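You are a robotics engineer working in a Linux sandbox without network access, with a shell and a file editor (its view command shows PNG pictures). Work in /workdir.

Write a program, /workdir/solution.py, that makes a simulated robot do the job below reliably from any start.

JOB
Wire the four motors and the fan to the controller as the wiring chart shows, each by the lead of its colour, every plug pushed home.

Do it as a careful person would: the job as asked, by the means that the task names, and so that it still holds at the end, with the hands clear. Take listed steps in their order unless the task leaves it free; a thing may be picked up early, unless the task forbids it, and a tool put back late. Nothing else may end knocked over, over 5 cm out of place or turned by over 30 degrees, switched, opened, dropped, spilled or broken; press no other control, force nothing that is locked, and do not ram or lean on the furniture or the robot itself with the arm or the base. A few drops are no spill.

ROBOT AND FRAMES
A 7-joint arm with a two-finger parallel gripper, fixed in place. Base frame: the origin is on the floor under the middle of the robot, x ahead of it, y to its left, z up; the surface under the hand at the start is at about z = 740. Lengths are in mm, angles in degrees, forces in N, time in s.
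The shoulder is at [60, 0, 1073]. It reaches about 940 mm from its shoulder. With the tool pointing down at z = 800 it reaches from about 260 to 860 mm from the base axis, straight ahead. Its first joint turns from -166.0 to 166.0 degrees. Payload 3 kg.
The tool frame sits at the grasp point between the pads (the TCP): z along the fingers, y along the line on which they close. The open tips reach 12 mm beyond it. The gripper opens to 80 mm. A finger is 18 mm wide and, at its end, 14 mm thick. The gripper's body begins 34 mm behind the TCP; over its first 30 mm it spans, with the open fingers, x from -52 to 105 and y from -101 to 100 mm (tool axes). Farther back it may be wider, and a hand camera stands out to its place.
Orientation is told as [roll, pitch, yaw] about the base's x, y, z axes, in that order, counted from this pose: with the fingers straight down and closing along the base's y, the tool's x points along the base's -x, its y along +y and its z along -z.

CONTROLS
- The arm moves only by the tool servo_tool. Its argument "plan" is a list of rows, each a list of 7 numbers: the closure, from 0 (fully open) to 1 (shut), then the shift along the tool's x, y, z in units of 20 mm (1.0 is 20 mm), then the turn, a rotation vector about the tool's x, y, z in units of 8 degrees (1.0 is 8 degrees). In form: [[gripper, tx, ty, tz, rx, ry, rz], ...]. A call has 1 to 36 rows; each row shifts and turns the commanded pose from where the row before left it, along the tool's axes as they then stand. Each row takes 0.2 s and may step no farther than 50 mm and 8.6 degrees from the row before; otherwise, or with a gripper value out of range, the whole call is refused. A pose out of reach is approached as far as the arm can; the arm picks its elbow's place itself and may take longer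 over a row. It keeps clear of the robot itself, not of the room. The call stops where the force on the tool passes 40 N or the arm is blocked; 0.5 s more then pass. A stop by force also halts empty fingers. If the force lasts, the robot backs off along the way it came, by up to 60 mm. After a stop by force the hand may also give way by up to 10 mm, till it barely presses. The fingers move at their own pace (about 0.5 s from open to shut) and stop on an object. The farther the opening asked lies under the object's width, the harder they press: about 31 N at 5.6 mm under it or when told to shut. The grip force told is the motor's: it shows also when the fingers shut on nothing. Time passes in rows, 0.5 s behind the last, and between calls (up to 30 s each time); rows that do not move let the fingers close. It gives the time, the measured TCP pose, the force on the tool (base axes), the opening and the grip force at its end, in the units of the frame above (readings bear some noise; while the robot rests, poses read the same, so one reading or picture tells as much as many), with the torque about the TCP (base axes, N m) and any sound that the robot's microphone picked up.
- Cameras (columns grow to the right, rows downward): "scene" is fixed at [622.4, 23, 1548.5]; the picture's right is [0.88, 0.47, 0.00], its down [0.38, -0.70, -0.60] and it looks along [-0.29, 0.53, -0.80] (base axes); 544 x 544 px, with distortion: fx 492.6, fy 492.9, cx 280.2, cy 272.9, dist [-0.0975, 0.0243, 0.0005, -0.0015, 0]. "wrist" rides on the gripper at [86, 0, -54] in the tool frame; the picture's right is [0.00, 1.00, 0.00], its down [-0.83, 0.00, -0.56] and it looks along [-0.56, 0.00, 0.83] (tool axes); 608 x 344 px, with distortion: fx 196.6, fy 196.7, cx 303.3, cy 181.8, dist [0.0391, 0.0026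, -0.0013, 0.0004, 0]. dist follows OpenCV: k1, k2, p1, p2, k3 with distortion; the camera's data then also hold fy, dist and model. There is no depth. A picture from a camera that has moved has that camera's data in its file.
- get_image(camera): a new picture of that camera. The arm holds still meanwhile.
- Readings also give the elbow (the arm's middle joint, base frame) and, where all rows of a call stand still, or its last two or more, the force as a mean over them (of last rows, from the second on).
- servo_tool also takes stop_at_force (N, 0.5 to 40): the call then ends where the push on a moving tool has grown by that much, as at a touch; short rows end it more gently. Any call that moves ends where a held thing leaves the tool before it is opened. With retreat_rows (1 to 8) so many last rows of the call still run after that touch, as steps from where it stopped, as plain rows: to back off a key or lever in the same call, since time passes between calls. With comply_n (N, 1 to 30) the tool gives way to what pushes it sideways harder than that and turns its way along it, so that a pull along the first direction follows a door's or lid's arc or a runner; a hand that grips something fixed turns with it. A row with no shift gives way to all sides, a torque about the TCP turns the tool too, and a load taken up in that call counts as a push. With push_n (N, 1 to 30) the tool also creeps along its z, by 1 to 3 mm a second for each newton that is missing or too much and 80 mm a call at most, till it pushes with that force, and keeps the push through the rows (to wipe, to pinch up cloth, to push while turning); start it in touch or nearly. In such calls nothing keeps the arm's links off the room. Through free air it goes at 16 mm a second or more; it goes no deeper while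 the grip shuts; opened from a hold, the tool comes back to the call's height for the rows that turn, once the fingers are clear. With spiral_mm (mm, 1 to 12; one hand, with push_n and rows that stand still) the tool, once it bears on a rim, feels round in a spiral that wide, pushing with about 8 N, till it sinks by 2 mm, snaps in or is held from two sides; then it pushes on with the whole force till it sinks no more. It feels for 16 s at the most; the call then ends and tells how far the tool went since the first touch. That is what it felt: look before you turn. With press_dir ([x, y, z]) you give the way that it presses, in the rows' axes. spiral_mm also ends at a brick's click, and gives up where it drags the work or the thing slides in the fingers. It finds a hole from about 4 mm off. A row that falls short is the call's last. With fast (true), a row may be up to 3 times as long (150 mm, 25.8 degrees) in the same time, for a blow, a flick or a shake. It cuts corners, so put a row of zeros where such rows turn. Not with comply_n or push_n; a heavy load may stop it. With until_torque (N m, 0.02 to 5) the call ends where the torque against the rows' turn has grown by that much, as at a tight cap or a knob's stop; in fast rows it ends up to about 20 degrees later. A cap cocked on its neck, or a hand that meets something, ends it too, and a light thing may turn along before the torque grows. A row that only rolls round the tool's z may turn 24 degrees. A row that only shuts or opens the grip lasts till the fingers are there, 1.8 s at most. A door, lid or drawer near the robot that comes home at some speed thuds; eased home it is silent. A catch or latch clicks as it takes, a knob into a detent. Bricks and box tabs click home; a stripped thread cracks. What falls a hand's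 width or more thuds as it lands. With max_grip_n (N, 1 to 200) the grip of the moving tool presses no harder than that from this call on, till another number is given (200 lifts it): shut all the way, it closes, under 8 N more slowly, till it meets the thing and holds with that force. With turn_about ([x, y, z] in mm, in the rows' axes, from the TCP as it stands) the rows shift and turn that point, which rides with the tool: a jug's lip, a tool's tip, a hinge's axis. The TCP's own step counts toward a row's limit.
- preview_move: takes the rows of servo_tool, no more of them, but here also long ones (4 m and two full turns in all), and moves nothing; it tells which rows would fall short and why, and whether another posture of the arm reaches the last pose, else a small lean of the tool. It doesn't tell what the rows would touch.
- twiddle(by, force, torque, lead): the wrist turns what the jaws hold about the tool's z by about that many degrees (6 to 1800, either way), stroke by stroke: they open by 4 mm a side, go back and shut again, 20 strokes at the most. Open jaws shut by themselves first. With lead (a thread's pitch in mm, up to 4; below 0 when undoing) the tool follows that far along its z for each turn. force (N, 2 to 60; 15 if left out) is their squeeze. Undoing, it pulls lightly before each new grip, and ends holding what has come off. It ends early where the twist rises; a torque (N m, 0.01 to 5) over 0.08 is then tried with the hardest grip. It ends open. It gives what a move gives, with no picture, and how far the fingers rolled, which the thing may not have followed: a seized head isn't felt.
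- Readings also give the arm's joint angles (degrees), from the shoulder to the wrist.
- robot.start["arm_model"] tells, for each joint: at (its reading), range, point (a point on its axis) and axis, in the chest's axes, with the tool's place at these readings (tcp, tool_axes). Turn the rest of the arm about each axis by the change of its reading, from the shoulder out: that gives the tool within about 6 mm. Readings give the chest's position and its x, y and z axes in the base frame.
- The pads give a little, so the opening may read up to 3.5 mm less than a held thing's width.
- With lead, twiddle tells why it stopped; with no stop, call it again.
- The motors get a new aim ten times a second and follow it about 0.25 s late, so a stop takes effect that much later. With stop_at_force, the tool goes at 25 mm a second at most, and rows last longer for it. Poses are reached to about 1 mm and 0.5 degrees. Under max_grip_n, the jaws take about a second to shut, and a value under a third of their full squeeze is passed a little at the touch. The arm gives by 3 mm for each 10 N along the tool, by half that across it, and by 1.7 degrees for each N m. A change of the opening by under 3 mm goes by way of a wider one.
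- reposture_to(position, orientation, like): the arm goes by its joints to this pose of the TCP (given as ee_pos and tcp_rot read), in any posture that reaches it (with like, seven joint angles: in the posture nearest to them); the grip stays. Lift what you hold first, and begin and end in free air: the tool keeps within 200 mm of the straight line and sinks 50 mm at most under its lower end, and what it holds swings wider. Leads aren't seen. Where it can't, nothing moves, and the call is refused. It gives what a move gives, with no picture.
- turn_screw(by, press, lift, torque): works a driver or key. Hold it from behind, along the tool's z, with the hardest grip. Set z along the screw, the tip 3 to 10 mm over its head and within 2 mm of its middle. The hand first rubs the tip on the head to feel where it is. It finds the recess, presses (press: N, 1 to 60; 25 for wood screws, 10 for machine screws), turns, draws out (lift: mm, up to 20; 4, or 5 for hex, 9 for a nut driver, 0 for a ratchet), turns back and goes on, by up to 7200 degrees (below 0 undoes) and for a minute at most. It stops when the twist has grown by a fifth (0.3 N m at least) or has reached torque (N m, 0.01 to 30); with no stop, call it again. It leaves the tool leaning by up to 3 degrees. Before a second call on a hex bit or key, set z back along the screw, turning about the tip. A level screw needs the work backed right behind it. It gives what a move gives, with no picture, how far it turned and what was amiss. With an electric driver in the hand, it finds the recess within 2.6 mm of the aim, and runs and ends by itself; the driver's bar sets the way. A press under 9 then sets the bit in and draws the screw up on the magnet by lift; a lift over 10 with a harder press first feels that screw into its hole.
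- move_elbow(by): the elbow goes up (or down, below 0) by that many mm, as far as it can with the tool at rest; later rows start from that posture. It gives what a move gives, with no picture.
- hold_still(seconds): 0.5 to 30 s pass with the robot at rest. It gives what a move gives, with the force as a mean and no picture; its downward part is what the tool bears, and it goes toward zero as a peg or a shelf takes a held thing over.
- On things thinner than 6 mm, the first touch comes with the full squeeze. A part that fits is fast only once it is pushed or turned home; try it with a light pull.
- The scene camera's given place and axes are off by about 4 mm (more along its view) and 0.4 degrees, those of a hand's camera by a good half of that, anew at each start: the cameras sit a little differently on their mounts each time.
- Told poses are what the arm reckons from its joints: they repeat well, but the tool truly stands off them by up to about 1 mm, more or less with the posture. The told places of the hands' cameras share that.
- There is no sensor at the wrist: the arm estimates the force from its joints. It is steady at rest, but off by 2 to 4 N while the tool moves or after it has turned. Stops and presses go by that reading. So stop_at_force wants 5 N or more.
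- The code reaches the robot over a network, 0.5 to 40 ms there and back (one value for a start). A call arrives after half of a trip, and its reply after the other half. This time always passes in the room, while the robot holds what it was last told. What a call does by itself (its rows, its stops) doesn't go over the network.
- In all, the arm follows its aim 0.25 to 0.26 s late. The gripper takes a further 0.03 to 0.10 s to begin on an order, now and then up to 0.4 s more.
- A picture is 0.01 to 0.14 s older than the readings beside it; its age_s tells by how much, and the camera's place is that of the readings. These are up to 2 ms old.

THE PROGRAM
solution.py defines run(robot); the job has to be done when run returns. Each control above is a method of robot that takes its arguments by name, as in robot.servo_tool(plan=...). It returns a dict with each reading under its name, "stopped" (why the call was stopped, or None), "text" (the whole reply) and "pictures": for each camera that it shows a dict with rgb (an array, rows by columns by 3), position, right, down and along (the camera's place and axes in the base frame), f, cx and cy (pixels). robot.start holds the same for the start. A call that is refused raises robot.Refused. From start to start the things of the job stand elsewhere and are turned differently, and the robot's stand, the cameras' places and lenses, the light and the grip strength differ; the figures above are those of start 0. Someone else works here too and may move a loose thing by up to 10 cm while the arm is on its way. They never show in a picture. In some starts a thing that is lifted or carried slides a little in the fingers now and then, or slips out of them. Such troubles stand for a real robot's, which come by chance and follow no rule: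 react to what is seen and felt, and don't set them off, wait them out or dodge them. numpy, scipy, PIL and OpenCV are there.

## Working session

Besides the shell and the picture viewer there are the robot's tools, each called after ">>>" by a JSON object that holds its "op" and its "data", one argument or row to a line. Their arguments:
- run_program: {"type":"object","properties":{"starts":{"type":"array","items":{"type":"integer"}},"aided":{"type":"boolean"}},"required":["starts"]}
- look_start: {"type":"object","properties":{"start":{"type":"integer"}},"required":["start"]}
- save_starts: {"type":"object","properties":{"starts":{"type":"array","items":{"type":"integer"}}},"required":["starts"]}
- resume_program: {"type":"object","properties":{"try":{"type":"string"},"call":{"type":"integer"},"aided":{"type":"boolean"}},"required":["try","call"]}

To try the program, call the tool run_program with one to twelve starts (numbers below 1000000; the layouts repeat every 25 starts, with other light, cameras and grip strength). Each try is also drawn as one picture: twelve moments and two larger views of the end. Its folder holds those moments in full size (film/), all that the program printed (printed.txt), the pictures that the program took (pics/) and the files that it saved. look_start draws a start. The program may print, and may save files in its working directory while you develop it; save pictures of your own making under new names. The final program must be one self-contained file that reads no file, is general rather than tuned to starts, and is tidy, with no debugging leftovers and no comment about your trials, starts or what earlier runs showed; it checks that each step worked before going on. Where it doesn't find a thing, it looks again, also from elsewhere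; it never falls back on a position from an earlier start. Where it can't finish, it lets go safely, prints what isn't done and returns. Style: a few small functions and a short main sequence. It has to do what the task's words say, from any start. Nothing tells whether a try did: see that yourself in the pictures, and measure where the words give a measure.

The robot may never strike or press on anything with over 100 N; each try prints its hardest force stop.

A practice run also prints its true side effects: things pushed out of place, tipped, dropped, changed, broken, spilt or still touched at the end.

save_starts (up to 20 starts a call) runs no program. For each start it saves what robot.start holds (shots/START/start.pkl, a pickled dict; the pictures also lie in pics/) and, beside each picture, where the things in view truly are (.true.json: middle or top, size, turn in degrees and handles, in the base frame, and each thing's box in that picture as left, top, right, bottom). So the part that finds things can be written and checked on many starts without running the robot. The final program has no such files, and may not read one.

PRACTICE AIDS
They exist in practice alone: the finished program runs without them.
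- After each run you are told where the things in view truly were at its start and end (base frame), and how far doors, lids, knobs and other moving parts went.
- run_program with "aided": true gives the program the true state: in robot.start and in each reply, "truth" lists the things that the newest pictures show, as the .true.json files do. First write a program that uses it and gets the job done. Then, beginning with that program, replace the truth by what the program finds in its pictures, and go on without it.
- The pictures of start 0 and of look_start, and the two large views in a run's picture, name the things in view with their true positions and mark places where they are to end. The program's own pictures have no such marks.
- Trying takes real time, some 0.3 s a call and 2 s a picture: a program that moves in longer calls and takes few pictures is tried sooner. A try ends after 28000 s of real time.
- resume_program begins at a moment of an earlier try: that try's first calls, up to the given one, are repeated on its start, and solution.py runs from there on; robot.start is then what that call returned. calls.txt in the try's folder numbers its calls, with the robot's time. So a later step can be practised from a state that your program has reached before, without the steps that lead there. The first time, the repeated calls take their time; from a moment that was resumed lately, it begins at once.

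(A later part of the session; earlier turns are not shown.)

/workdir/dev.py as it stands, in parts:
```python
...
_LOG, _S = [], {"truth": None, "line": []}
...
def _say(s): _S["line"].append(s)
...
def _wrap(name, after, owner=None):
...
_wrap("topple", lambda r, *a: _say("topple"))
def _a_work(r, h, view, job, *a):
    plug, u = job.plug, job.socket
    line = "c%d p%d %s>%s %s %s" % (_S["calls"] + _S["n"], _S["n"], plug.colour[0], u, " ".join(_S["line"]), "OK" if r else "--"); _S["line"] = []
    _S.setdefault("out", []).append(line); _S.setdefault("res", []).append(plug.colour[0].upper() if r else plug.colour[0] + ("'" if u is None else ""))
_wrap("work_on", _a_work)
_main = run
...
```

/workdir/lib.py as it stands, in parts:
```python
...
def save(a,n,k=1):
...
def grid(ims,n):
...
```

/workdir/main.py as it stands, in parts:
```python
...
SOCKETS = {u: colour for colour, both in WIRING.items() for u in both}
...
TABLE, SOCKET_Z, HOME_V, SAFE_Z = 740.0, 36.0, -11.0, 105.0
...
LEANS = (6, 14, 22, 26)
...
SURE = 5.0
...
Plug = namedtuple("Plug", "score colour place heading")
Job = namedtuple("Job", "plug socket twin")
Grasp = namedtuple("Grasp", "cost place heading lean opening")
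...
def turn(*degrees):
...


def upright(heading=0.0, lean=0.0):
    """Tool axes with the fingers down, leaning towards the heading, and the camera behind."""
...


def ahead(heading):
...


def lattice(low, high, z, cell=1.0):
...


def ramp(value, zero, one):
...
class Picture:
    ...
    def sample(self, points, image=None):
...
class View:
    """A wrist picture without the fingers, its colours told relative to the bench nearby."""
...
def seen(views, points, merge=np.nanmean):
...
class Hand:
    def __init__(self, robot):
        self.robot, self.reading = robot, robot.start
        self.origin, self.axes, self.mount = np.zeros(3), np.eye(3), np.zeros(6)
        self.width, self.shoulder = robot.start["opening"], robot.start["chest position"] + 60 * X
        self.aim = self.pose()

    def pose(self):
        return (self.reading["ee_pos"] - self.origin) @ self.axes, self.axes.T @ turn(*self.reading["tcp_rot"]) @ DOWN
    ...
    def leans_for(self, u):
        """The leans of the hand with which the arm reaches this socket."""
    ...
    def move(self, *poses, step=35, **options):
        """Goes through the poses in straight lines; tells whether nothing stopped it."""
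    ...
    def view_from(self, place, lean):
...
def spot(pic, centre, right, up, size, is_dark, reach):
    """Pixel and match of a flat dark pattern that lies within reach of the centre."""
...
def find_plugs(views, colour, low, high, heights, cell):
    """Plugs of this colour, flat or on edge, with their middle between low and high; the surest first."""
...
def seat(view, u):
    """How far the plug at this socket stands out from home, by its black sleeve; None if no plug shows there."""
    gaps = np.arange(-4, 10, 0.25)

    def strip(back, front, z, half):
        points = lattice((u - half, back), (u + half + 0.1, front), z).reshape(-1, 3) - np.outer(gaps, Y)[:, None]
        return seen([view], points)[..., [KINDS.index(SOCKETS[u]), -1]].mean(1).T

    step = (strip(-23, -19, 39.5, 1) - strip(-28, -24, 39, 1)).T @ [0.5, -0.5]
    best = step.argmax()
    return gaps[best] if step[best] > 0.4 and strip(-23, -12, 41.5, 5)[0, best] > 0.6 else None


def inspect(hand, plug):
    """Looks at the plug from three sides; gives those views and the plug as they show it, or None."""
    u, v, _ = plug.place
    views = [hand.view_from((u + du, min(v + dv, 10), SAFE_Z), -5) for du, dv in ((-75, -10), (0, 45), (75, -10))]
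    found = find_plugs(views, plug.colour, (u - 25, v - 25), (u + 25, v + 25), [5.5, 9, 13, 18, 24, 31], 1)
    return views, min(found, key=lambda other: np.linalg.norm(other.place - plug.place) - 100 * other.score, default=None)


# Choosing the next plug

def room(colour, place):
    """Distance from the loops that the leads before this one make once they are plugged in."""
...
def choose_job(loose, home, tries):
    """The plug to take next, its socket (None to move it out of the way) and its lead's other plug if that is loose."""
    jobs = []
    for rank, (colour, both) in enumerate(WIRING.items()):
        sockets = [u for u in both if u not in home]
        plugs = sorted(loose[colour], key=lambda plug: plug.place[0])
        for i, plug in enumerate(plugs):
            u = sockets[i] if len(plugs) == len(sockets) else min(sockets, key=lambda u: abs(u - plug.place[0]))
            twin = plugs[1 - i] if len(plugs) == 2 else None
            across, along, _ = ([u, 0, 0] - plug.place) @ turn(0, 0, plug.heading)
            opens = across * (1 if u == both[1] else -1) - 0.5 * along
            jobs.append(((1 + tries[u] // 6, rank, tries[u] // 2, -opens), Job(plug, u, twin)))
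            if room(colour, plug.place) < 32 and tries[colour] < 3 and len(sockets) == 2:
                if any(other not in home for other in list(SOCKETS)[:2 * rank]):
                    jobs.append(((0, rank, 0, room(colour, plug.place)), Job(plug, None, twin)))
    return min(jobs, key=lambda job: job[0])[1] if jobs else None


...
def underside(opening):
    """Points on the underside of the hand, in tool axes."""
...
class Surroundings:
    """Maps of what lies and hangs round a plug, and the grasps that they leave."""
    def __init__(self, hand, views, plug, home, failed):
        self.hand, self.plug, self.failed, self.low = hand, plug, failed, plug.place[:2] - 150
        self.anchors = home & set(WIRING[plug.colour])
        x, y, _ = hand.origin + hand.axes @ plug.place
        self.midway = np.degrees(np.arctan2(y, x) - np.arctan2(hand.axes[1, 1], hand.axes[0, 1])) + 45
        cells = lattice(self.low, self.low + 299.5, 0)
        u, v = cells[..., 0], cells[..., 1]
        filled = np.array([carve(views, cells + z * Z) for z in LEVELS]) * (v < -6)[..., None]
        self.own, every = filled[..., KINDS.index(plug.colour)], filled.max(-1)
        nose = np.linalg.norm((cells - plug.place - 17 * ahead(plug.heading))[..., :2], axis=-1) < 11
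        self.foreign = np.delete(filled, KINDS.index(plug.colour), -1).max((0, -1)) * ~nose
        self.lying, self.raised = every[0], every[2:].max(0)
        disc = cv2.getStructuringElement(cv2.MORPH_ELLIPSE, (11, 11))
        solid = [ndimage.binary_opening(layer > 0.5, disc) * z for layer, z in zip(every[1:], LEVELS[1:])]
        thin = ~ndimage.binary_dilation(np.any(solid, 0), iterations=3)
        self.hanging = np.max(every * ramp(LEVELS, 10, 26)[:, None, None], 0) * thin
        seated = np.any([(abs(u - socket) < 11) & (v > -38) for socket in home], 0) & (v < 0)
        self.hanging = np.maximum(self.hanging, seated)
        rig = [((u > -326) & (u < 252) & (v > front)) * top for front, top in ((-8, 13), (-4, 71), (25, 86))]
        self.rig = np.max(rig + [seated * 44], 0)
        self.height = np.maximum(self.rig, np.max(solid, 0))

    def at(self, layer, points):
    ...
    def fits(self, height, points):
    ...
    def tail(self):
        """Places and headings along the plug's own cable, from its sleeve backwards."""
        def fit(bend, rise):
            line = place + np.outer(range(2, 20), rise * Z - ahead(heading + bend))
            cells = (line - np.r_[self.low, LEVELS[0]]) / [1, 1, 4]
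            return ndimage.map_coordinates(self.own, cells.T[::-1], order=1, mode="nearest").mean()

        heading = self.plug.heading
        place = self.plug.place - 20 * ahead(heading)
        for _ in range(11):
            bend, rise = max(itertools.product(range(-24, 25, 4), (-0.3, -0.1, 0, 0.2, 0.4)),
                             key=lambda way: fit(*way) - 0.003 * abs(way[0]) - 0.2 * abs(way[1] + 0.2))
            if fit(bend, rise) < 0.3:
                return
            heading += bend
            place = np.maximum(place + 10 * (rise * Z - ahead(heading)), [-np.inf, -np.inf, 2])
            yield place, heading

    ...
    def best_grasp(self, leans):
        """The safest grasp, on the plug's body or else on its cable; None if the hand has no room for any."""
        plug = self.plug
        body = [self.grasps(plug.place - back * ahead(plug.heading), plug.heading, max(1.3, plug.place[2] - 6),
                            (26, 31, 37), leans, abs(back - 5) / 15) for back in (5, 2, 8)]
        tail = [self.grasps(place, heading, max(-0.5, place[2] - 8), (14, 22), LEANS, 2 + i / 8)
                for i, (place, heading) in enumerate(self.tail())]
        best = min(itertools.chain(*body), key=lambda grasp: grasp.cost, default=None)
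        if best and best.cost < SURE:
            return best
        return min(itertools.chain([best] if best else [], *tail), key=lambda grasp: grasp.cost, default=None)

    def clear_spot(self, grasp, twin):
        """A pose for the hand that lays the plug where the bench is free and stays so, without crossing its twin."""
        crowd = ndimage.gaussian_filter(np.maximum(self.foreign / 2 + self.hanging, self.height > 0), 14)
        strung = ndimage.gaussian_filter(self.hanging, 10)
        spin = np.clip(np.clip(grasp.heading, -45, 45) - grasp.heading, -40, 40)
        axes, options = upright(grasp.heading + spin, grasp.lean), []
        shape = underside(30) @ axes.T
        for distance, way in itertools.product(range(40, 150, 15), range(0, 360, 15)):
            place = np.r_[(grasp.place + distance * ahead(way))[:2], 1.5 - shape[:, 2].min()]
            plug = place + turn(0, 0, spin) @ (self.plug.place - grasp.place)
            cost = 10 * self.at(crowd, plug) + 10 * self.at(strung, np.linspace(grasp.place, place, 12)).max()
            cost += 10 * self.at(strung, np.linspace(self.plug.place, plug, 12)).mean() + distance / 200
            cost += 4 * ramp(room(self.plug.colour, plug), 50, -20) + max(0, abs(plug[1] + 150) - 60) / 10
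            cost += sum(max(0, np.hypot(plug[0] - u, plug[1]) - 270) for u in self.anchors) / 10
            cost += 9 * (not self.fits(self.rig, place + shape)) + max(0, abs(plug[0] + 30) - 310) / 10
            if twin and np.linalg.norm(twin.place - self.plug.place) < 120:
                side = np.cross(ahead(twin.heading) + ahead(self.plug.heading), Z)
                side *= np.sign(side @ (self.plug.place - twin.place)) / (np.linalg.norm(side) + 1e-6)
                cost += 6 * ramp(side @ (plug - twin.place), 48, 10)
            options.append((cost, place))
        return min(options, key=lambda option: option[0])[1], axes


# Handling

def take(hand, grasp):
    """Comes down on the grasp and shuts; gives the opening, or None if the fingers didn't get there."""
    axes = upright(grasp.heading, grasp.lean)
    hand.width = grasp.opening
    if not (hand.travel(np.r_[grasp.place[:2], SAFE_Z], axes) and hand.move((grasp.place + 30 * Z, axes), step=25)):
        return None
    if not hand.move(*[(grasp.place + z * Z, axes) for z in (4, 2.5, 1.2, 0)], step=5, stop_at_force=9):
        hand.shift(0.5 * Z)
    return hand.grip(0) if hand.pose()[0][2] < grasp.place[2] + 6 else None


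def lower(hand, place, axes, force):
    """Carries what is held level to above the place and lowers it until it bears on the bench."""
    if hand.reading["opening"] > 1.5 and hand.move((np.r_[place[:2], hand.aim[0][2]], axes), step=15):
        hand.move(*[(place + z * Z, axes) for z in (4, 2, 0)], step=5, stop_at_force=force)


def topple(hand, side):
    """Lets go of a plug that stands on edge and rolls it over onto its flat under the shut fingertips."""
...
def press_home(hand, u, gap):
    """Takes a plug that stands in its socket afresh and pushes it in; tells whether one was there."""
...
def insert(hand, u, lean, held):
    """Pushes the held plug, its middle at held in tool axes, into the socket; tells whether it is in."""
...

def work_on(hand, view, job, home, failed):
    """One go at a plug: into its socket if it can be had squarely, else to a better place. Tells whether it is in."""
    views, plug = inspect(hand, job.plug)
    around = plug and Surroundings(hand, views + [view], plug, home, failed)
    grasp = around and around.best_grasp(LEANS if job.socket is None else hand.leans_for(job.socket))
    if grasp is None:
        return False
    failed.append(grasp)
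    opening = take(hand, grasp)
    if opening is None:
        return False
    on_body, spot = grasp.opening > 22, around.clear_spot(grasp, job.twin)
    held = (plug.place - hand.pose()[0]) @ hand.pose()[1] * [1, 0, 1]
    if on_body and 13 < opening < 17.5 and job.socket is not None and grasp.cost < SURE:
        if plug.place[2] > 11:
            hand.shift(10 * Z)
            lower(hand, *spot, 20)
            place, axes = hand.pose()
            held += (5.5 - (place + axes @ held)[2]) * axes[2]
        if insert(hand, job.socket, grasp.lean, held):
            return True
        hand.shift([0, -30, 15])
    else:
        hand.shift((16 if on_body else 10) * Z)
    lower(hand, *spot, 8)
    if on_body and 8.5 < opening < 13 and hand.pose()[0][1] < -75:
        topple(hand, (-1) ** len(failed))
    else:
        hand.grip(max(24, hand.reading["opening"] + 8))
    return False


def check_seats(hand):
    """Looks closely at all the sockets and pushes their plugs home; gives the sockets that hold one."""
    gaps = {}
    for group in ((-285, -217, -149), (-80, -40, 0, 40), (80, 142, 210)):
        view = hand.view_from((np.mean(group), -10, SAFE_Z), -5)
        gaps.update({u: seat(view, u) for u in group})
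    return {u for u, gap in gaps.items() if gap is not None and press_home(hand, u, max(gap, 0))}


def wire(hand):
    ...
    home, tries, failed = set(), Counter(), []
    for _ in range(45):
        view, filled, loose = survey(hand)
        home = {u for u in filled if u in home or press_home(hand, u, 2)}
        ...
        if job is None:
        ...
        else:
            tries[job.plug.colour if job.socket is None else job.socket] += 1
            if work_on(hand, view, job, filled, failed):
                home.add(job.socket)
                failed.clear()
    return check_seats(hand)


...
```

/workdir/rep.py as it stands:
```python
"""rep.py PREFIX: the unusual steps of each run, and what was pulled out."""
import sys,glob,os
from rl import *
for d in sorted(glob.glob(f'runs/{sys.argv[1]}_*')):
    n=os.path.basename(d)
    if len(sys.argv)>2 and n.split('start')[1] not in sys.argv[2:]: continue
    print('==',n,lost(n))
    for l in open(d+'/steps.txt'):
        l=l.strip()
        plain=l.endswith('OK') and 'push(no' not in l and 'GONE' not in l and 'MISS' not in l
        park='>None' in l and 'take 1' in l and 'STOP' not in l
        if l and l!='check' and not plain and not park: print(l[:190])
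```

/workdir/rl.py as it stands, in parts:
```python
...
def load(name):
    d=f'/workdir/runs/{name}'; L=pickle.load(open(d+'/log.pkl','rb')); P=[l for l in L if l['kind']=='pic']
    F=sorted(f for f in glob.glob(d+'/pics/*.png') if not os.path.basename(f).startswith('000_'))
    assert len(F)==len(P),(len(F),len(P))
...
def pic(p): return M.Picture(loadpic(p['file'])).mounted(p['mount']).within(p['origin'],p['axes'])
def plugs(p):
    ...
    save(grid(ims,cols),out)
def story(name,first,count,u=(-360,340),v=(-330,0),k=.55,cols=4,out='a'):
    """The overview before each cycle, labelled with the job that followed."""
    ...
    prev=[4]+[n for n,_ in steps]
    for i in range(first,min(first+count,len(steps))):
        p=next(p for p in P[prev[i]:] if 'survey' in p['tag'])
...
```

View /workdir/tmp/a.png

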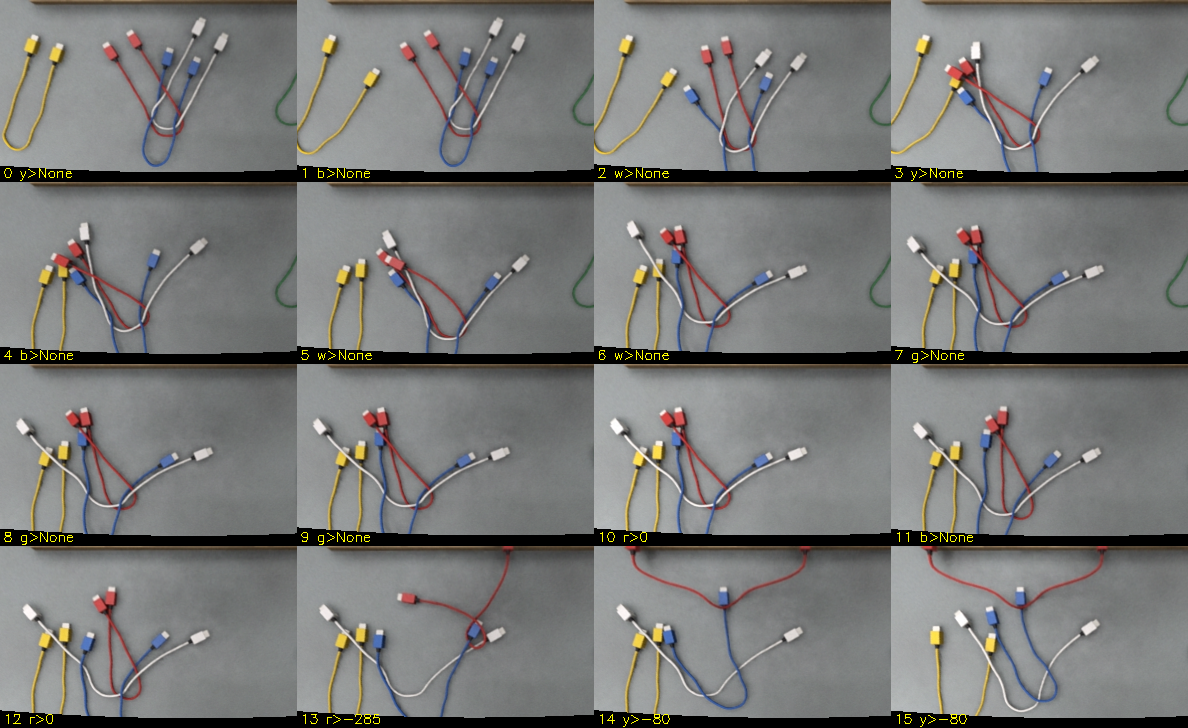

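```bash
cd /workdir && cp main.py main_v3.py && python - <<'EOF'
s=open('main.py').read()
def rep(a,b):
    global s
    assert s.count(a)==1,(s.count(a),a)
    s=s.replace(a,b)
def between(a,b,new):
    global s
    i=s.index(a); j=s.index(b,i) if b else len(s)
    s=s[:i]+new+s[j:]
rep('"plug socket twin"','"plug socket twin name"')
rep("gaps = np.arange(-4, 10, 0.25)","gaps = np.arange(-4, 7, 0.25)")
rep("if step[best] > 0.4 and strip","if step[best] > 0.4 and gaps[best] < 6.5 and strip")
between("def inspect","# Choosing the next plug",'''def look_round(hand, place):
    """Three close views of a place."""
    u, v, _ = place
    return [hand.view_from((u + du, min(v + dv, 10), SAFE_Z), -5) for du, dv in ((-75, -10), (0, 45), (75, -10))]


def inspect(hand, plug):
    """Looks at the plug from close by; gives those views and the plug as they show it, or None."""
    views = look_round(hand, plug.place)
    found = find_plugs(views, plug.colour, plug.place[:2] - 25, plug.place[:2] + 25, [5.5, 9, 13, 18, 24, 31], 1)
    return views, min(found, key=lambda new: np.linalg.norm(new.place - plug.place) - 100 * new.score, default=None)


''')
between("            jobs.append(((1 + tries[u]","    return min(jobs",'''            jobs.append(((1 + tries[u] // 8, rank, tries[u] // 2, -opens), Job(plug, u, twin, u)))
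            name, clearance = (colour, i, len(home)), room(colour, plug.place)
            if clearance < 32 and tries[name] < 2 and twin and not home.issuperset(list(SOCKETS)[:2 * rank]):
                jobs.append(((0, rank, tries[name], -clearance), Job(plug, None, twin, name)))
''')
rep("self.hand, self.plug, self.failed, self.low = hand, plug, failed, plug.place[:2] - 150","self.hand, self.plug, self.failed = hand, plug, failed\n        self.low = (plug.place - 35 * ahead(plug.heading))[:2] - 170")
rep("self.low + 299.5","self.low + 339.5")
rep("0, 299)","0, 339)")
rep("for _ in range(11):","for _ in range(15):")
rep("LEANS, 2 + i / 8)","LEANS, 2 + i / 10)")
between("    def clear_spot","# Handling",'''    def clear_spot(self, grasp, twin):
        """Cost and hand's pose of the best place to lay the plug: free now and later, and no lead crossed on the way."""
        crowd = ndimage.gaussian_filter(np.maximum(self.foreign / 2 + self.hanging, self.height > 0), 14)
        strung = ndimage.gaussian_filter(self.hanging, 10)
        spin = np.clip(np.clip(grasp.heading, -45, 45) - grasp.heading, -40, 40)
        axes, start, options = upright(grasp.heading + spin, grasp.lean), self.plug.place, []
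        shape, root = underside(30) @ axes.T, start - 120 * ahead(self.plug.heading)
        for distance, way in itertools.product(range(40, 150, 15), range(0, 360, 15)):
            place = np.r_[(grasp.place + distance * ahead(way))[:2], 1.5 - shape[:, 2].min()]
            end = place + turn(0, 0, spin) @ (start - grasp.place)
            path = np.linspace(start, end, 60)
            cost = 10 * self.at(crowd, end) + 10 * self.at(strung, np.linspace(grasp.place, place, 12)).max()
            cost += 10 * self.at(strung, path).mean() + 6 * self.at(self.foreign, path[10:]).max()
            cost += 15 * self.at(self.foreign, np.linspace(path, root, 15).reshape(-1, 3)).mean() + distance / 200
            cost += 4 * ramp(room(self.plug.colour, end), 50, -20)
            cost += (max(0, abs(end[1] + 150) - 60) + max(0, abs(end[0] + 25) - 300)) / 10
            cost += sum(max(0, np.hypot(end[0] - u, end[1]) - 270) for u in self.anchors) / 10
            cost += 9 * (not self.fits(self.rig, place + shape))
            if twin and np.linalg.norm(twin.place - start) < 120:
                side = np.cross(ahead(twin.heading) + ahead(self.plug.heading), Z)
                side *= np.sign(side @ (start - twin.place)) / (np.linalg.norm(side) + 1e-6)
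                cost += 6 * ramp(side @ (end - twin.place), 48, 10)
            options.append((cost, place, axes))
        return min(options, key=lambda option: option[0])


def plan(hand, view, job, home, failed, limit):
    """The plug seen closely, a grasp that costs under the limit and a place to lay it down; None if there is none."""
    views, plug = inspect(hand, job.plug)
    if plug is None:
        return None
    leans = LEANS if job.socket is None else hand.leans_for(job.socket)
    around = Surroundings(hand, views + [view], plug, home, failed)
    grasp = around.best_grasp(leans)
    if job.socket is not None and (grasp is None or grasp.cost > 3.5):
        views += look_round(hand, plug.place - 100 * ahead(plug.heading))
        around = Surroundings(hand, views + [view], plug, home, failed)
        grasp = around.best_grasp(leans)
    if grasp is None or grasp.cost > limit:
        return None
    cost, *spot = around.clear_spot(grasp, job.twin)
    return None if job.socket is None and cost > 3.5 else (plug, grasp, spot)


''')
rep("hand.aim[0][2]], axes), step=15):\n        hand.move(*[(place + z * Z, axes) for z in (4, 2, 0)], step=5, stop_at_force=force)",
    "hand.aim[0][2]], axes), step=10, stop_at_force=8):\n        hand.move(*[(place + z * Z, axes) for z in (4, 2, 0)], step=5, stop_at_force=force)")
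between("def work_on","    held = (plug",'''def work_on(hand, socket, plug, grasp, spot):
    """Takes the plug into the socket if it is held squarely, else to the spot. Tells whether it is in."""
    opening, on_body = take(hand, grasp), grasp.opening > 22
    if opening is None:
        return False
''')
rep("and job.socket is not None and grasp.cost < SURE","and socket is not None and grasp.cost < SURE")
rep("insert(hand, job.socket, grasp.lean, held)","insert(hand, socket, grasp.lean, held)")
rep("topple(hand, (-1) ** len(failed))","topple(hand, next(hand.sides))")
rep("        self.aim = self.pose()\n\n    def pose","        self.aim, self.sides = self.pose(), itertools.cycle((1, -1))\n\n    def pose")
rep("and press_home(hand, u, max(gap, 0))}","and (press_home(hand, u, max(gap, 0)) or gap < 1.5)}")
between("        else:\n            tries[job.plug","    return check_seats(hand)",'''            continue
        way = plan(hand, view, job, filled, failed, 3 if job.socket is None else SURE - 0.5 + tries[job.name])
        tries[job.name] += 1 if way else 2
        if way and work_on(hand, job.socket, *way):
            home.add(job.socket)
            failed.clear()
        elif way:
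            failed.append(way[1])
''')
rep("range(45)","range(80)")
open('main.py','w').write(s)

d=open('dev.py').read()
i=d.index("def _a_work"); j=d.index('_wrap("work_on"')
d=d[:i]+'''def _end(r, tag=""):
    job = _S["job"]; plug, u = job.plug, job.socket
    line = "c%d p%d %s>%s %s %s" % (_S["calls"] + _S["n"], _S["n"], plug.colour[0], u, " ".join(_S["line"]), "OK" if r else "--" + tag); _S["line"] = []
    _S.setdefault("out", []).append(line); _S.setdefault("res", []).append(("." if u is None else plug.colour[0] + "?") if tag else plug.colour[0].upper() if r else plug.colour[0] + ("'" if u is None else ""))
def _a_plan(r, h, view, job, *a):
    _S["job"] = job
    if r is None: _end(False, "skip")
_wrap("plan", _a_plan)
_wrap("clear_spot", lambda r, *a: r[0] > 2.5 and _say("spot%.1f" % r[0]), Surroundings)
def _a_work(r, *a): _end(r)
'''+d[j:]
open('dev.py','w').write(d)
EOF
sed -i 's/range(45)/range(80)/' mk.py
sed -i "s/park='>None' in l and 'take 1' in l and 'STOP' not in l/park='>None' in l and ('take 1' in l and 'STOP' not in l or 'skip' in l)/" rep.py
cat > t7.py <<'EOF'
from rl import *
import sys
fp=fn=tp=0; G=[]
for d in sorted(glob.glob('runs/01[235]_*')):
    L,P=load(os.path.basename(d))
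    for p in P[4:]:
        if p['tag'][1]=='view_from' and p['tag'][2] in('run','survey') and pic(p).place[2]>280:
            V=M.View(pic(p)); T=plugs(p)
            for u,c in M.SOCKETS.items():
                t=any(x[0]==c and abs(x[1][0]-u)<4 and abs(x[1][2]-36)<5 and x[1][1]>-17 for x in T); g=M.seat(V,u)
                if g is not None and t: tp+=1; G.append(g)
                elif g is not None or t: print(d[5:],p['n'],u,g,t)
print(tp,np.percentile(G,[0,1,50,99,100]))
EOF
python t7.py | tail -12; python mk.py
```

```text
015_start112 60 -285 None True
015_start112 60 0 None True
015_start112 60 -217 None True
015_start112 60 -149 None True
015_start112 60 -40 None True
015_start113 81 -285 1.0 False
015_start113 86 -285 1.5 False
015_start113 174 -217 None True
015_start113 174 -80 None True
015_start131 182 -40 None True
015_start131 189 -40 None True
2501 [-1.8 -1.   1.2  5.   6.2]
```

>>> {"op": "run_program", "data": {
  "starts": [156,138,146,142,129,124],
  "aided": true
}}

```text
start 156: the program ran to its end; ended at 567 s after 401 calls; force stops 1, the hardest at 40 N; side effects: none; picture: runs/016_start156/film.png
truly, at the start (base frame, mm): red lead middle [187.0, 562.0, 743.0]; red plug middle [244.0, 658.0, 745.0], turned -43.0 degrees; red plug middle [279.0, 626.0, 745.0], turned -43.0 degrees; yellow lead middle [14.0, 536.0, 743.0]; yellow plug middle [69.0, 634.0, 745.0], turned -42.0 degrees; yellow plug middle [105.0, 602.0, 745.0], turned -42.0 degrees; blue lead middle [236.0, 501.0, 743.0]; blue plug middle [321.0, 574.0, 745.0], turned -62.0 degrees; blue plug middle [343.0, 532.0, 745.0], turned -62.0 degrees; green lead middle [430.0, 315.0, 744.0]; green plug middle [503.0, 401.0, 746.0], turned -48.0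 degrees; green plug middle [529.0, 364.0, 745.0], turned -55.0 degrees; white lead middle [389.0, 334.0, 745.0]; white plug middle [318.0, 429.0, 745.0], turned 20.0 degrees; white plug middle [437.0, 450.0, 745.0], turned -14.0 degrees; orange pulley middle [-120.0, 707.0, 748.0], turned -45.0 degrees
truly, at the end (base frame, mm): red lead middle [216.0, 603.0, 759.0]; red plug middle [169.0, 756.0, 776.0], turned -45.0 degrees; red plug middle [370.0, 554.0, 776.0], turned -45.0 degrees; yellow lead middle [192.0, 585.0, 760.0]; yellow plug middle [217.0, 708.0, 776.0], turned -45.0 degrees; yellow plug middle [314.0, 610.0, 776.0], turned -45.0 degrees; blue lead middle [228.0, 546.0, 760.0]; blue plug middle [265.0, 659.0, 776.0], turned -45.0 degrees; blue plug middle [342.0, 582.0, 776.0], turned -45.0 degrees; green lead middle [370.0, 403.0, 759.0]; green plug middle [427.0, 498.0, 776.0], turned -45.0 degrees; green plug middle [471.0, 454.0, 776.0], turned -45.0 degrees; white lead middle [387.0, 394.0, 760.0]; white plug middle [398.0, 526.0, 776.0], turned -45.0 degrees; white plug middle [519.0, 405.0, 776.0], turned -45.0 degrees; wiring chart middle [479.0, 770.0, 873.0], turned -58.0 degrees
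b'b'.R.R.yYg'g'g'Y.Bg'BWWGG[10] cpu 73

start 138: the program ran to its end; ended at 1319 s after 950 calls; force stops 1, the hardest at 40 N; side effects: none; picture: runs/016_start138/film.png
truly, at the start (base frame, mm): red lead middle [338.0, 508.0, 745.0]; red plug middle [388.0, 606.0, 745.0], turned -42.0 degrees; red plug middle [422.0, 581.0, 746.0], turned -34.0 degrees; yellow lead middle [214.0, 588.0, 743.0]; yellow plug middle [302.0, 657.0, 745.0], turned -64.0 degrees; yellow plug middle [323.0, 614.0, 745.0], turned -64.0 degrees; blue lead middle [357.0, 489.0, 744.0]; blue plug middle [461.0, 525.0, 745.0], turned -81.0 degrees; blue plug middle [470.0, 483.0, 745.0], turned -83.0 degrees; green lead middle [599.0, 286.0, 743.0]; green plug middle [666.0, 376.0, 745.0], turned -49.0 degrees; green plug middle [697.0, 339.0, 745.0], turned -49.0 degrees; white lead middle [497.0, 338.0, 743.0]; white plug middle [523.0, 446.0, 745.0], turned -26.0 degrees; white plug middle [566.0, 425.0, 745.0], turned -26.0 degrees
truly, at the end (base frame, mm): red lead middle [438.0, 614.0, 774.0]; red plug middle [582.0, 554.0, 776.0], turned -45.0 degrees; red plug middle [381.0, 755.0, 776.0], turned -45.0 degrees; yellow lead middle [409.0, 582.0, 760.0]; yellow plug middle [429.0, 708.0, 776.0], turned -45.0 degrees; yellow plug middle [526.0, 610.0, 777.0], turned -45.0 degrees; blue lead middle [440.0, 561.0, 766.0]; blue plug middle [477.0, 659.0, 776.0], turned -45.0 degrees; blue plug middle [554.0, 582.0, 776.0], turned 135.0 degrees; green lead middle [585.0, 399.0, 760.0]; green plug middle [639.0, 497.0, 776.0], turned -45.0 degrees; green plug middle [683.0, 453.0, 776.0], turned -45.0 degrees; white lead middle [600.0, 394.0,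 759.0]; white plug middle [611.0, 526.0, 776.0], turned -45.0 degrees; white plug middle [731.0, 405.0, 776.0], turned -45.0 degrees; wiring chart middle [643.0, 815.0, 873.0], turned -45.0 degrees
.g'g'R.b'b'R..Y..Yb!r!Rb!r!RYb?B!bb!Rb!RbbbWWGGB![8]r!r?rRrrYR[10] cpu 200

start 146: the program ran to its end; ended at 1284 s after 1053 calls; force stops 0; side effects: none; picture: runs/016_start146/film.png
truly, at the start (base frame, mm): red lead middle [392.0, 509.0, 744.0]; red plug middle [396.0, 622.0, 745.0], turned -13.0 degrees; red plug middle [442.0, 606.0, 745.0], turned -13.0 degrees; yellow lead middle [215.0, 663.0, 743.0]; yellow plug middle [303.0, 732.0, 745.0], turned -64.0 degrees; yellow plug middle [324.0, 689.0, 745.0], turned -64.0 degrees; blue lead middle [377.0, 466.0, 749.0]; blue plug middle [461.0, 541.0, 747.0], turned -60.0 degrees; blue plug middle [483.0, 495.0, 746.0], turned -67.0 degrees; green lead middle [608.0, 324.0, 743.0]; green plug middle [711.0, 368.0, 745.0], turned -79.0 degrees; green plug middle [720.0, 320.0, 745.0], turned -79.0 degrees; white lead middle [440.0, 484.0, 745.0]; white plug middle [540.0, 541.0, 745.0], turned -71.0 degrees; white plug middle [548.0, 492.0, 746.0], turned -72.0 degrees
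truly, at the end (base frame, mm): red lead middle [430.0, 608.0, 758.0]; red plug middle [381.0, 756.0, 776.0], turned -45.0 degrees; red plug middle [582.0, 554.0, 776.0], turned -45.0 degrees; yellow lead middle [464.0, 571.0, 763.0]; yellow plug middle [429.0, 707.0, 776.0], turned -45.0 degrees; yellow plug middle [526.0, 611.0, 776.0], turned -45.0 degrees; blue lead middle [510.0, 544.0, 764.0]; blue plug middle [565.0, 496.0, 794.0], turned 177.0 degrees; blue plug middle [477.0, 660.0, 776.0], turned -45.0 degrees; green lead middle [583.0, 401.0, 759.0]; green plug middle [639.0, 497.0, 776.0], turned -45.0 degrees; green plug middle [683.0, 454.0, 776.0], turned -45.0 degrees; white lead middle [589.0, 450.0, 763.0]; white plug middle [611.0, 526.0, 776.0], turned -45.0 degrees; white plug middle [731.0, 406.0, 776.0], turned -45.0 degrees; wiring chart middle [744.0, 728.0, 873.0], turned -47.0 degrees
Not done: the blue lead is not plugged in at both ends.
y'.w'...R..R....Y....Y..b?b?b?b?b?b?bbw'w'b?W.W.gGGb?bbb?bb?b?bb?bbb?bbb?Bb?!b?b?!yYb?b?b?b?b?b?b?b?b?b?b?b?b?b?b?b?b?b?b?[9] cpu 252

start 142: the program ran to its end; ended at 501 s after 347 calls; force stops 0; side effects: none; picture: runs/016_start142/film.png
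truly, at the start (base frame, mm): red lead middle [249.0, 557.0, 743.0]; red plug middle [262.0, 667.0, 745.0], turned -19.0 degrees; red plug middle [307.0, 652.0, 745.0], turned -19.0 degrees; yellow lead middle [53.0, 746.0, 743.0]; yellow plug middle [155.0, 793.0, 745.0], turned -77.0 degrees; yellow plug middle [165.0, 746.0, 745.0], turned -77.0 degrees; blue lead middle [353.0, 513.0, 743.0]; blue plug middle [388.0, 619.0, 745.0], turned -35.0 degrees; blue plug middle [428.0, 591.0, 745.0], turned -35.0 degrees; green lead middle [447.0, 412.0, 743.0]; green plug middle [522.0, 495.0, 745.0], turned -54.0 degrees; green plug middle [550.0, 456.0, 745.0], turned -54.0 degrees; white lead middle [322.0, 447.0, 743.0]; white plug middle [386.0, 539.0, 745.0], turned -47.0 degrees; white plug middle [419.0, 504.0, 745.0], turned -47.0 degrees; bed carriage middle [640.0, 223.0, 768.0], turned -45.0 degrees
truly, at the end (base frame, mm): red lead middle [288.0, 673.0, 759.0]; red plug middle [239.0, 826.0, 776.0], turned -45.0 degrees; red plug middle [441.0, 625.0, 776.0], turned -45.0 degrees; yellow lead middle [263.0, 656.0, 759.0]; yellow plug middle [287.0, 778.0, 776.0], turned -45.0 degrees; yellow plug middle [384.0, 682.0, 776.0], turned -45.0 degrees; blue lead middle [304.0, 614.0, 760.0]; blue plug middle [335.0, 730.0, 776.0], turned -45.0 degrees; blue plug middle [412.0, 653.0, 776.0], turned -45.0 degrees; green lead middle [439.0, 475.0, 759.0]; green plug middle [497.0, 568.0, 776.0], turned -45.0 degrees; green plug middle [541.0, 524.0, 776.0], turned -45.0 degrees; white lead middle [458.0, 465.0, 759.0]; white plug middle [469.0, 596.0, 776.0], turned -45.0 degrees; white plug middle [589.0, 476.0, 776.0], turned -45.0 degrees; wiring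 chart middle [544.0, 855.0, 873.0], turned -39.0 degrees
b'b'g'g'g'RRYYBBWWgGG[10] cpu 56

start 129: the program ran to its end; ended at 498 s after 354 calls; force stops 0; side effects: none; picture: runs/016_start129/film.png
truly, at the start (base frame, mm): red lead middle [167.0, 616.0, 744.0]; red plug middle [273.0, 694.0, 745.0], turned -64.0 degrees; red plug middle [261.0, 524.0, 745.0], turned -122.0 degrees; yellow lead middle [167.0, 624.0, 745.0]; yellow plug middle [228.0, 733.0, 746.0], turned -42.0 degrees; yellow plug middle [275.0, 645.0, 745.0], turned -54.0 degrees; blue lead middle [309.0, 393.0, 743.0]; blue plug middle [384.0, 476.0, 745.0], turned -55.0 degrees; blue plug middle [412.0, 437.0, 745.0], turned -55.0 degrees; green lead middle [442.0, 281.0, 743.0]; green plug middle [528.0, 352.0, 745.0], turned -63.0 degrees; green plug middle [550.0, 310.0, 745.0], turned -63.0 degrees; white lead middle [381.0, 322.0, 743.0]; white plug middle [446.0, 413.0, 745.0], turned -49.0 degrees; white plug middle [478.0, 377.0, 745.0], turned -49.0 degrees; orange pulley middle [-14.0, 672.0, 748.0], turned -45.0 degrees
truly, at the end (base frame, mm): red lead middle [323.0, 568.0, 759.0]; red plug middle [275.0, 720.0, 776.0], turned -45.0 degrees; red plug middle [476.0, 519.0, 776.0], turned -45.0 degrees; yellow lead middle [299.0, 550.0, 758.0]; yellow plug middle [323.0, 672.0, 776.0], turned -45.0 degrees; yellow plug middle [420.0, 575.0, 776.0], turned -45.0 degrees; blue lead middle [334.0, 511.0, 760.0]; blue plug middle [371.0, 624.0, 776.0], turned -45.0 degrees; blue plug middle [448.0, 547.0, 776.0], turned -45.0 degrees; green lead middle [480.0, 362.0, 760.0]; green plug middle [533.0, 462.0, 776.0], turned -45.0 degrees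; green plug middle [577.0, 418.0, 776.0], turned -45.0 degrees; white lead middle [493.0, 359.0, 759.0]; white plug middle [504.0, 490.0, 776.0], turned -45.0 degrees; white plug middle [625.0, 370.0, 776.0], turned -45.0 degrees; wiring chart middle [535.0, 790.0, 873.0], turned -52.0 degrees
y'b'g'g'g'RRYYBBW.WgGG[10] cpu 58

start 124: the program ran to its end; ended at 486 s after 331 calls; force stops 0; side effects: none; picture: runs/016_start124/film.png
truly, at the start (base frame, mm): red lead middle [247.0, 622.0, 747.0]; red plug middle [337.0, 686.0, 745.0], turned -68.0 degrees; red plug middle [355.0, 641.0, 745.0], turned -68.0 degrees; yellow lead middle [194.0, 554.0, 743.0]; yellow plug middle [189.0, 666.0, 745.0], turned -10.0 degrees; yellow plug middle [236.0, 658.0, 745.0], turned -10.0 degrees; blue lead middle [366.0, 503.0, 743.0]; blue plug middle [408.0, 606.0, 745.0], turned -35.0 degrees; blue plug middle [447.0, 579.0, 745.0], turned -35.0 degrees; green lead middle [502.0, 340.0, 743.0]; green plug middle [531.0, 448.0, 745.0], turned -27.0 degrees; green plug middle [573.0, 427.0, 745.0], turned -27.0 degrees; white lead middle [402.0, 399.0, 743.0]; white plug middle [457.0, 496.0, 745.0], turned -42.0 degrees; white plug middle [493.0, 464.0, 745.0], turned -42.0 degrees
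truly, at the end (base frame, mm): red lead middle [322.0, 637.0, 759.0]; red plug middle [275.0, 791.0, 776.0], turned -45.0 degrees; red plug middle [476.0, 589.0, 776.0], turned -45.0 degrees; yellow lead middle [298.0, 620.0, 759.0]; yellow plug middle [323.0, 743.0, 776.0], turned -45.0 degrees; yellow plug middle [420.0, 646.0, 776.0], turned -45.0 degrees; blue lead middle [334.0, 582.0, 760.0]; blue plug middle [371.0, 695.0, 776.0], turned -45.0 degrees; blue plug middle [448.0, 618.0, 776.0], turned -45.0 degrees; green lead middle [477.0, 436.0, 760.0]; green plug middle [533.0, 533.0, 776.0], turned -45.0 degrees; green plug middle [577.0, 489.0, 776.0], turned -45.0 degrees; white lead middle [493.0, 430.0, 759.0]; white plug middle [505.0, 561.0, 776.0], turned -45.0 degrees; white plug middle [625.0, 441.0, 776.0], turned -45.0 degrees; wiring chart middle [592.0, 803.0, 873.0], turned -35.0 degrees
y'b'b'g'g'RRYYBBWWGG[10] cpu 52
```

```bash
cd /workdir && python - <<'EOF'
from rl import *
story('016_start138',3,16,u=(-380,160),k=.55,cols=4,out='a')
story('016_start146',0,60,u=(-380,160),k=.55,cols=4,out='tmpx')
import re
st=[l for l in open('runs/016_start146/steps.txt')]
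print([ (i,l.split()[2]) for i,l in enumerate(st[:45]) if 'skip' not in l])
EOF
python rep.py 016 138 | cut -c1-170 | head -12; python - <<'EOF'
from rl import *
L,P=load('015_start112'); V=M.View(pic(P[59])); print(V.bench, P[59]['tag'], np.nanmean(V.rgb))
EOF
```

```text
[(0, 'y>None'), (2, 'w>None'), (6, 'r>0'), (9, 'r>-285'), (14, 'y>-80'), (19, 'y>-217'), (28, 'b>-149'), (29, 'b>-149'), (30, 'w>None'), (31, 'w>None'), (33, 'w>210'), (35, 'w>40'), (37, 'g>80'), (38, 'g>80'), (39, 'g>142'), (41, 'b>-149'), (42, 'b>-149'), (44, 'b>-149')]
== 016_start138 (['red-285 out between p72 and p73', 'red0 out between p72 and p73', 'red-285 out between p93 and p94', 'yellow-217 out between p100 and p101', 'yellow-80
c90 p30 b>None -31,-24,6 h-10 s0.84 err -1,1,1/5 G2.3(k-8 l6 o22) spot3.1 take 2.6 dz0.1 down -42,-178,14 --
c207 p72 b>-149 -40,-22,6 h-70 s0.87 err -0,-1,1/0 G3.9(k34 l22 o22) G3.5(k32 l14 o22) spot15.6 take 2.6 dz0.1 STOP(touch@-230,-118,23) down -288,-151,15 --
c220 p77 r>-285 GONE{-285} MISS0 -286,-86,6 h40 s0.89 err -0,-0,0/-2 t88/12 G0.2(k0 l14 o31) take None dz87.9 --
c242 p85 r>-285 seat-285=None seat0=None seat-149=None seat-40=None seat40=None seat210=None seat80=None seat142=None seat-285=None seat0=None seat-149=None seat-40=None 
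c272 p93 b>-149 MISS0 push(no -0,-17,43) -84,-39,6 h-70 s0.70 err 1,-1,1/-4 G4.4(k38 l22 o22) G4.3(k34 l22 o22) spot8.1 take 1.9 dz0.2 STOP(touch@-137,-133,24) down -104,
c293 p100 r>-285 GONE{-285} -260,-24,6 h30 s0.83 err -1,-0,1/2 G3.7(k-2 l6 o14) G3.5(k2 l6 o14) take 2.2 dz0.4 STOP(touch@-158,-176,24) down -156,-190,14 --
c309 p105 r>-285 GONE{-217} -217,-63,6 h10 s0.88 err -1,0,0/2 t89/12 G0.2(k0 l14 o31) take 15.0 dz-0.5 push(snap -286,-18,45) OK
c339 p117 b>-40 -40,-86,6 h-80 s0.82 err 0,-0,-1/-5 t83/16 G8.2(k30 l22 o31) G6.7(k30 l26 o37) --skip
c382 p132 b>-40 GONE{-80} MISS1 -40,-85,6 h-70 s0.84 err 0,1,-1/4 t84/15 G3.5(k14 l6 o22) G3.4(k14 l6 o22) spot3.7 take 3.2 dz0.2 STOP(touch@-87,-135,23) down -62,-232,14
c403 p139 b>-40 MISS1 -51,-82,6 h-60 s0.89 err 1,-1,0/-1 t87/14 G3.4(k-10 l6 o22) take 3.2 dz0.2 STOP(touch@-105,-141,23) down -74,-259,14 --
c425 p147 r>0 GONE{0} MISS1 6,-30,6 h-30 s0.82 err 1,-1,0/-5 G0.7(k20 l22 o31) spot3.5 take 15.0 dz0.5 push(snap -1,-19,47) OK
[116.6 115.1 108.4] ['look', 'view_from', 'survey', 'g'] 113.61223
```

View /workdir/tmp/a.png

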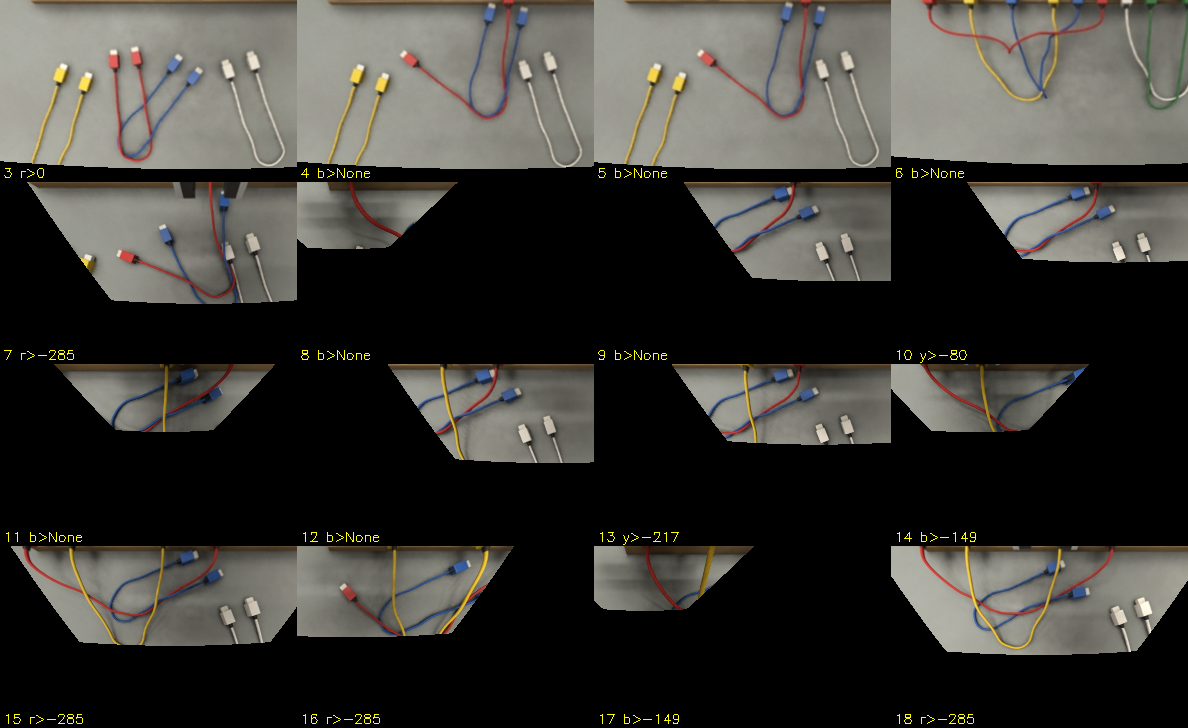

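```bash
cd /workdir && ls runs/016_start146/pics | grep png | sed -n '1,3p;45,48p' | tr '\n' ' '; ls runs/015_start112/pics | grep png | sed -n '58,64p' | tr '\n' ' '; sed -i "s|F=sorted(f for f in glob.glob(d+'/pics/\*.png') if not os.path.basename(f).startswith('000_'))|F=sorted((f for f in glob.glob(d+'/pics/*.png') if not os.path.basename(f).startswith('000_')),key=lambda f:int(os.path.basename(f).split('_')[0]))|" rl.py
sed -i "s|def story(name,first,count,|def story(name,which,|; s|for i in range(first,min(first+count,len(steps))):|for i in which:|" rl.py
python - <<'EOF'
from rl import *
story('016_start146',[0,2,6,9,14,19,28,29,30,33,35,41,42,44,56,60],u=(-380,160),k=.55,cols=4,out='a')
EOF
sed -n '23,30p' runs/016_start146/steps.txt | cut -c1-150
```

```text
000_scene.png 000_wrist.png 001_scene.png 1019_wrist.png 1021_wrist.png 1023_wrist.png 1025_wrist.png 235_wrist.png 237_wrist.png 239_wrist.png 246_wrist.png 250_wrist.png 252_wrist.png 255_wrist.png c254 p107 b>-149 -53,-106,9 h-90 s0.80 err 2,-1,-0/2 t85/22 G16.9(k20 l6 o22) G13.5(k-2 l6 o14) --skip
c268 p114 b>-40 -54,-107,9 h-90 s0.80 err 1,-2,-0/2 t85/22 G19.2(k24 l22 o14) G12.7(k2 l22 o14) --skip
c282 p121 b>-149 -54,-107,13 h-90 s0.78 err 1,-2,4/2 t85/22 G19.0(k6 l6 o14) G14.7(k6 l6 o14) --skip
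c296 p128 b>-40 -53,-106,9 h-90 s0.80 err 2,-1,-0/2 t85/22 G23.7(k34 l6 o22) G16.7(k6 l6 o22) --skip
c310 p135 b>-149 -54,-106,9 h-90 s0.80 err 1,-1,-0/2 t85/22 G13.2(k40 l6 o22) G15.2(k-2 l6 o22) --skip
c324 p142 b>-40 -54,-107,9 h-90 s0.78 err 1,-2,-0/2 t85/22 G21.1(k6 l6 o14) G15.7(k2 l6 o22) --skip
c346 p149 b>-149 -53,-106,9 h-90 s0.81 err 2,-1,-0/2 t85/22 G17.3(k10 l6 o14) G7.9(k48 l6 o22) spot8.0 take 3.2 dz0.6 down -257,-216,14 --
c368 p156 b>-149 -119,-105,9 h-40 s0.63 err 1,2,-0/3 t90/19 G8.7(k18 l6 o14) G4.5(k0 l6 o14) spot11.3 take 3.2 dz0.2 down -275,-213,14 --
```

View /workdir/tmp/a.png

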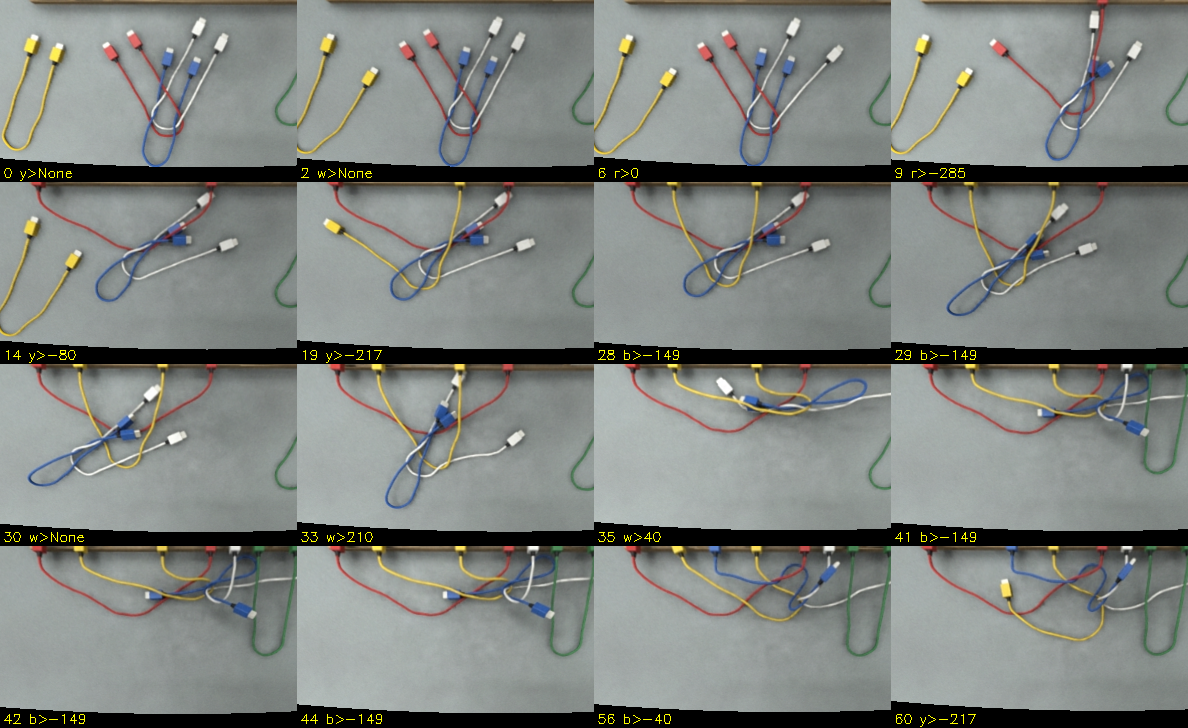

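```bash
cd /workdir && cat > t8.py <<'EOF'
from rl import *
from scipy import ndimage
import sys
def first(name):
    L,P=load(name); return P,next(p for p in P if p['tag'][1]=='view_from')
names={}
for d in sorted(glob.glob('runs/01[2356]_*')):
    n=os.path.basename(d); names.setdefault(int(n.split('start')[1])%25,n)
if __name__=='__main__':
  ims=[]
  pal=np.array([(255,60,60),(255,255,0),(70,130,255),(0,220,0),(255,255,255)],float)
  for k,u0 in ((21,-220),(13,-220),(6,20),(4,-330),(22,-330),(10,-100),(14,-170),(7,-300)):
    P,p=first(names[k]); V=M.View(pic(p)); G=M.lattice((u0,-320),(u0+270,-20),4,.9)
    K=M.seen([V],G)[...,:5]
    ims+=[np.uint8(np.nan_to_num(V.pic.sample(G)))[::-1,:][60:],np.uint8((K@pal).clip(0,255))[::-1][60:]]
  save(grid(ims,4),'a')
EOF
python t8.py
```

```text
(no output)
```

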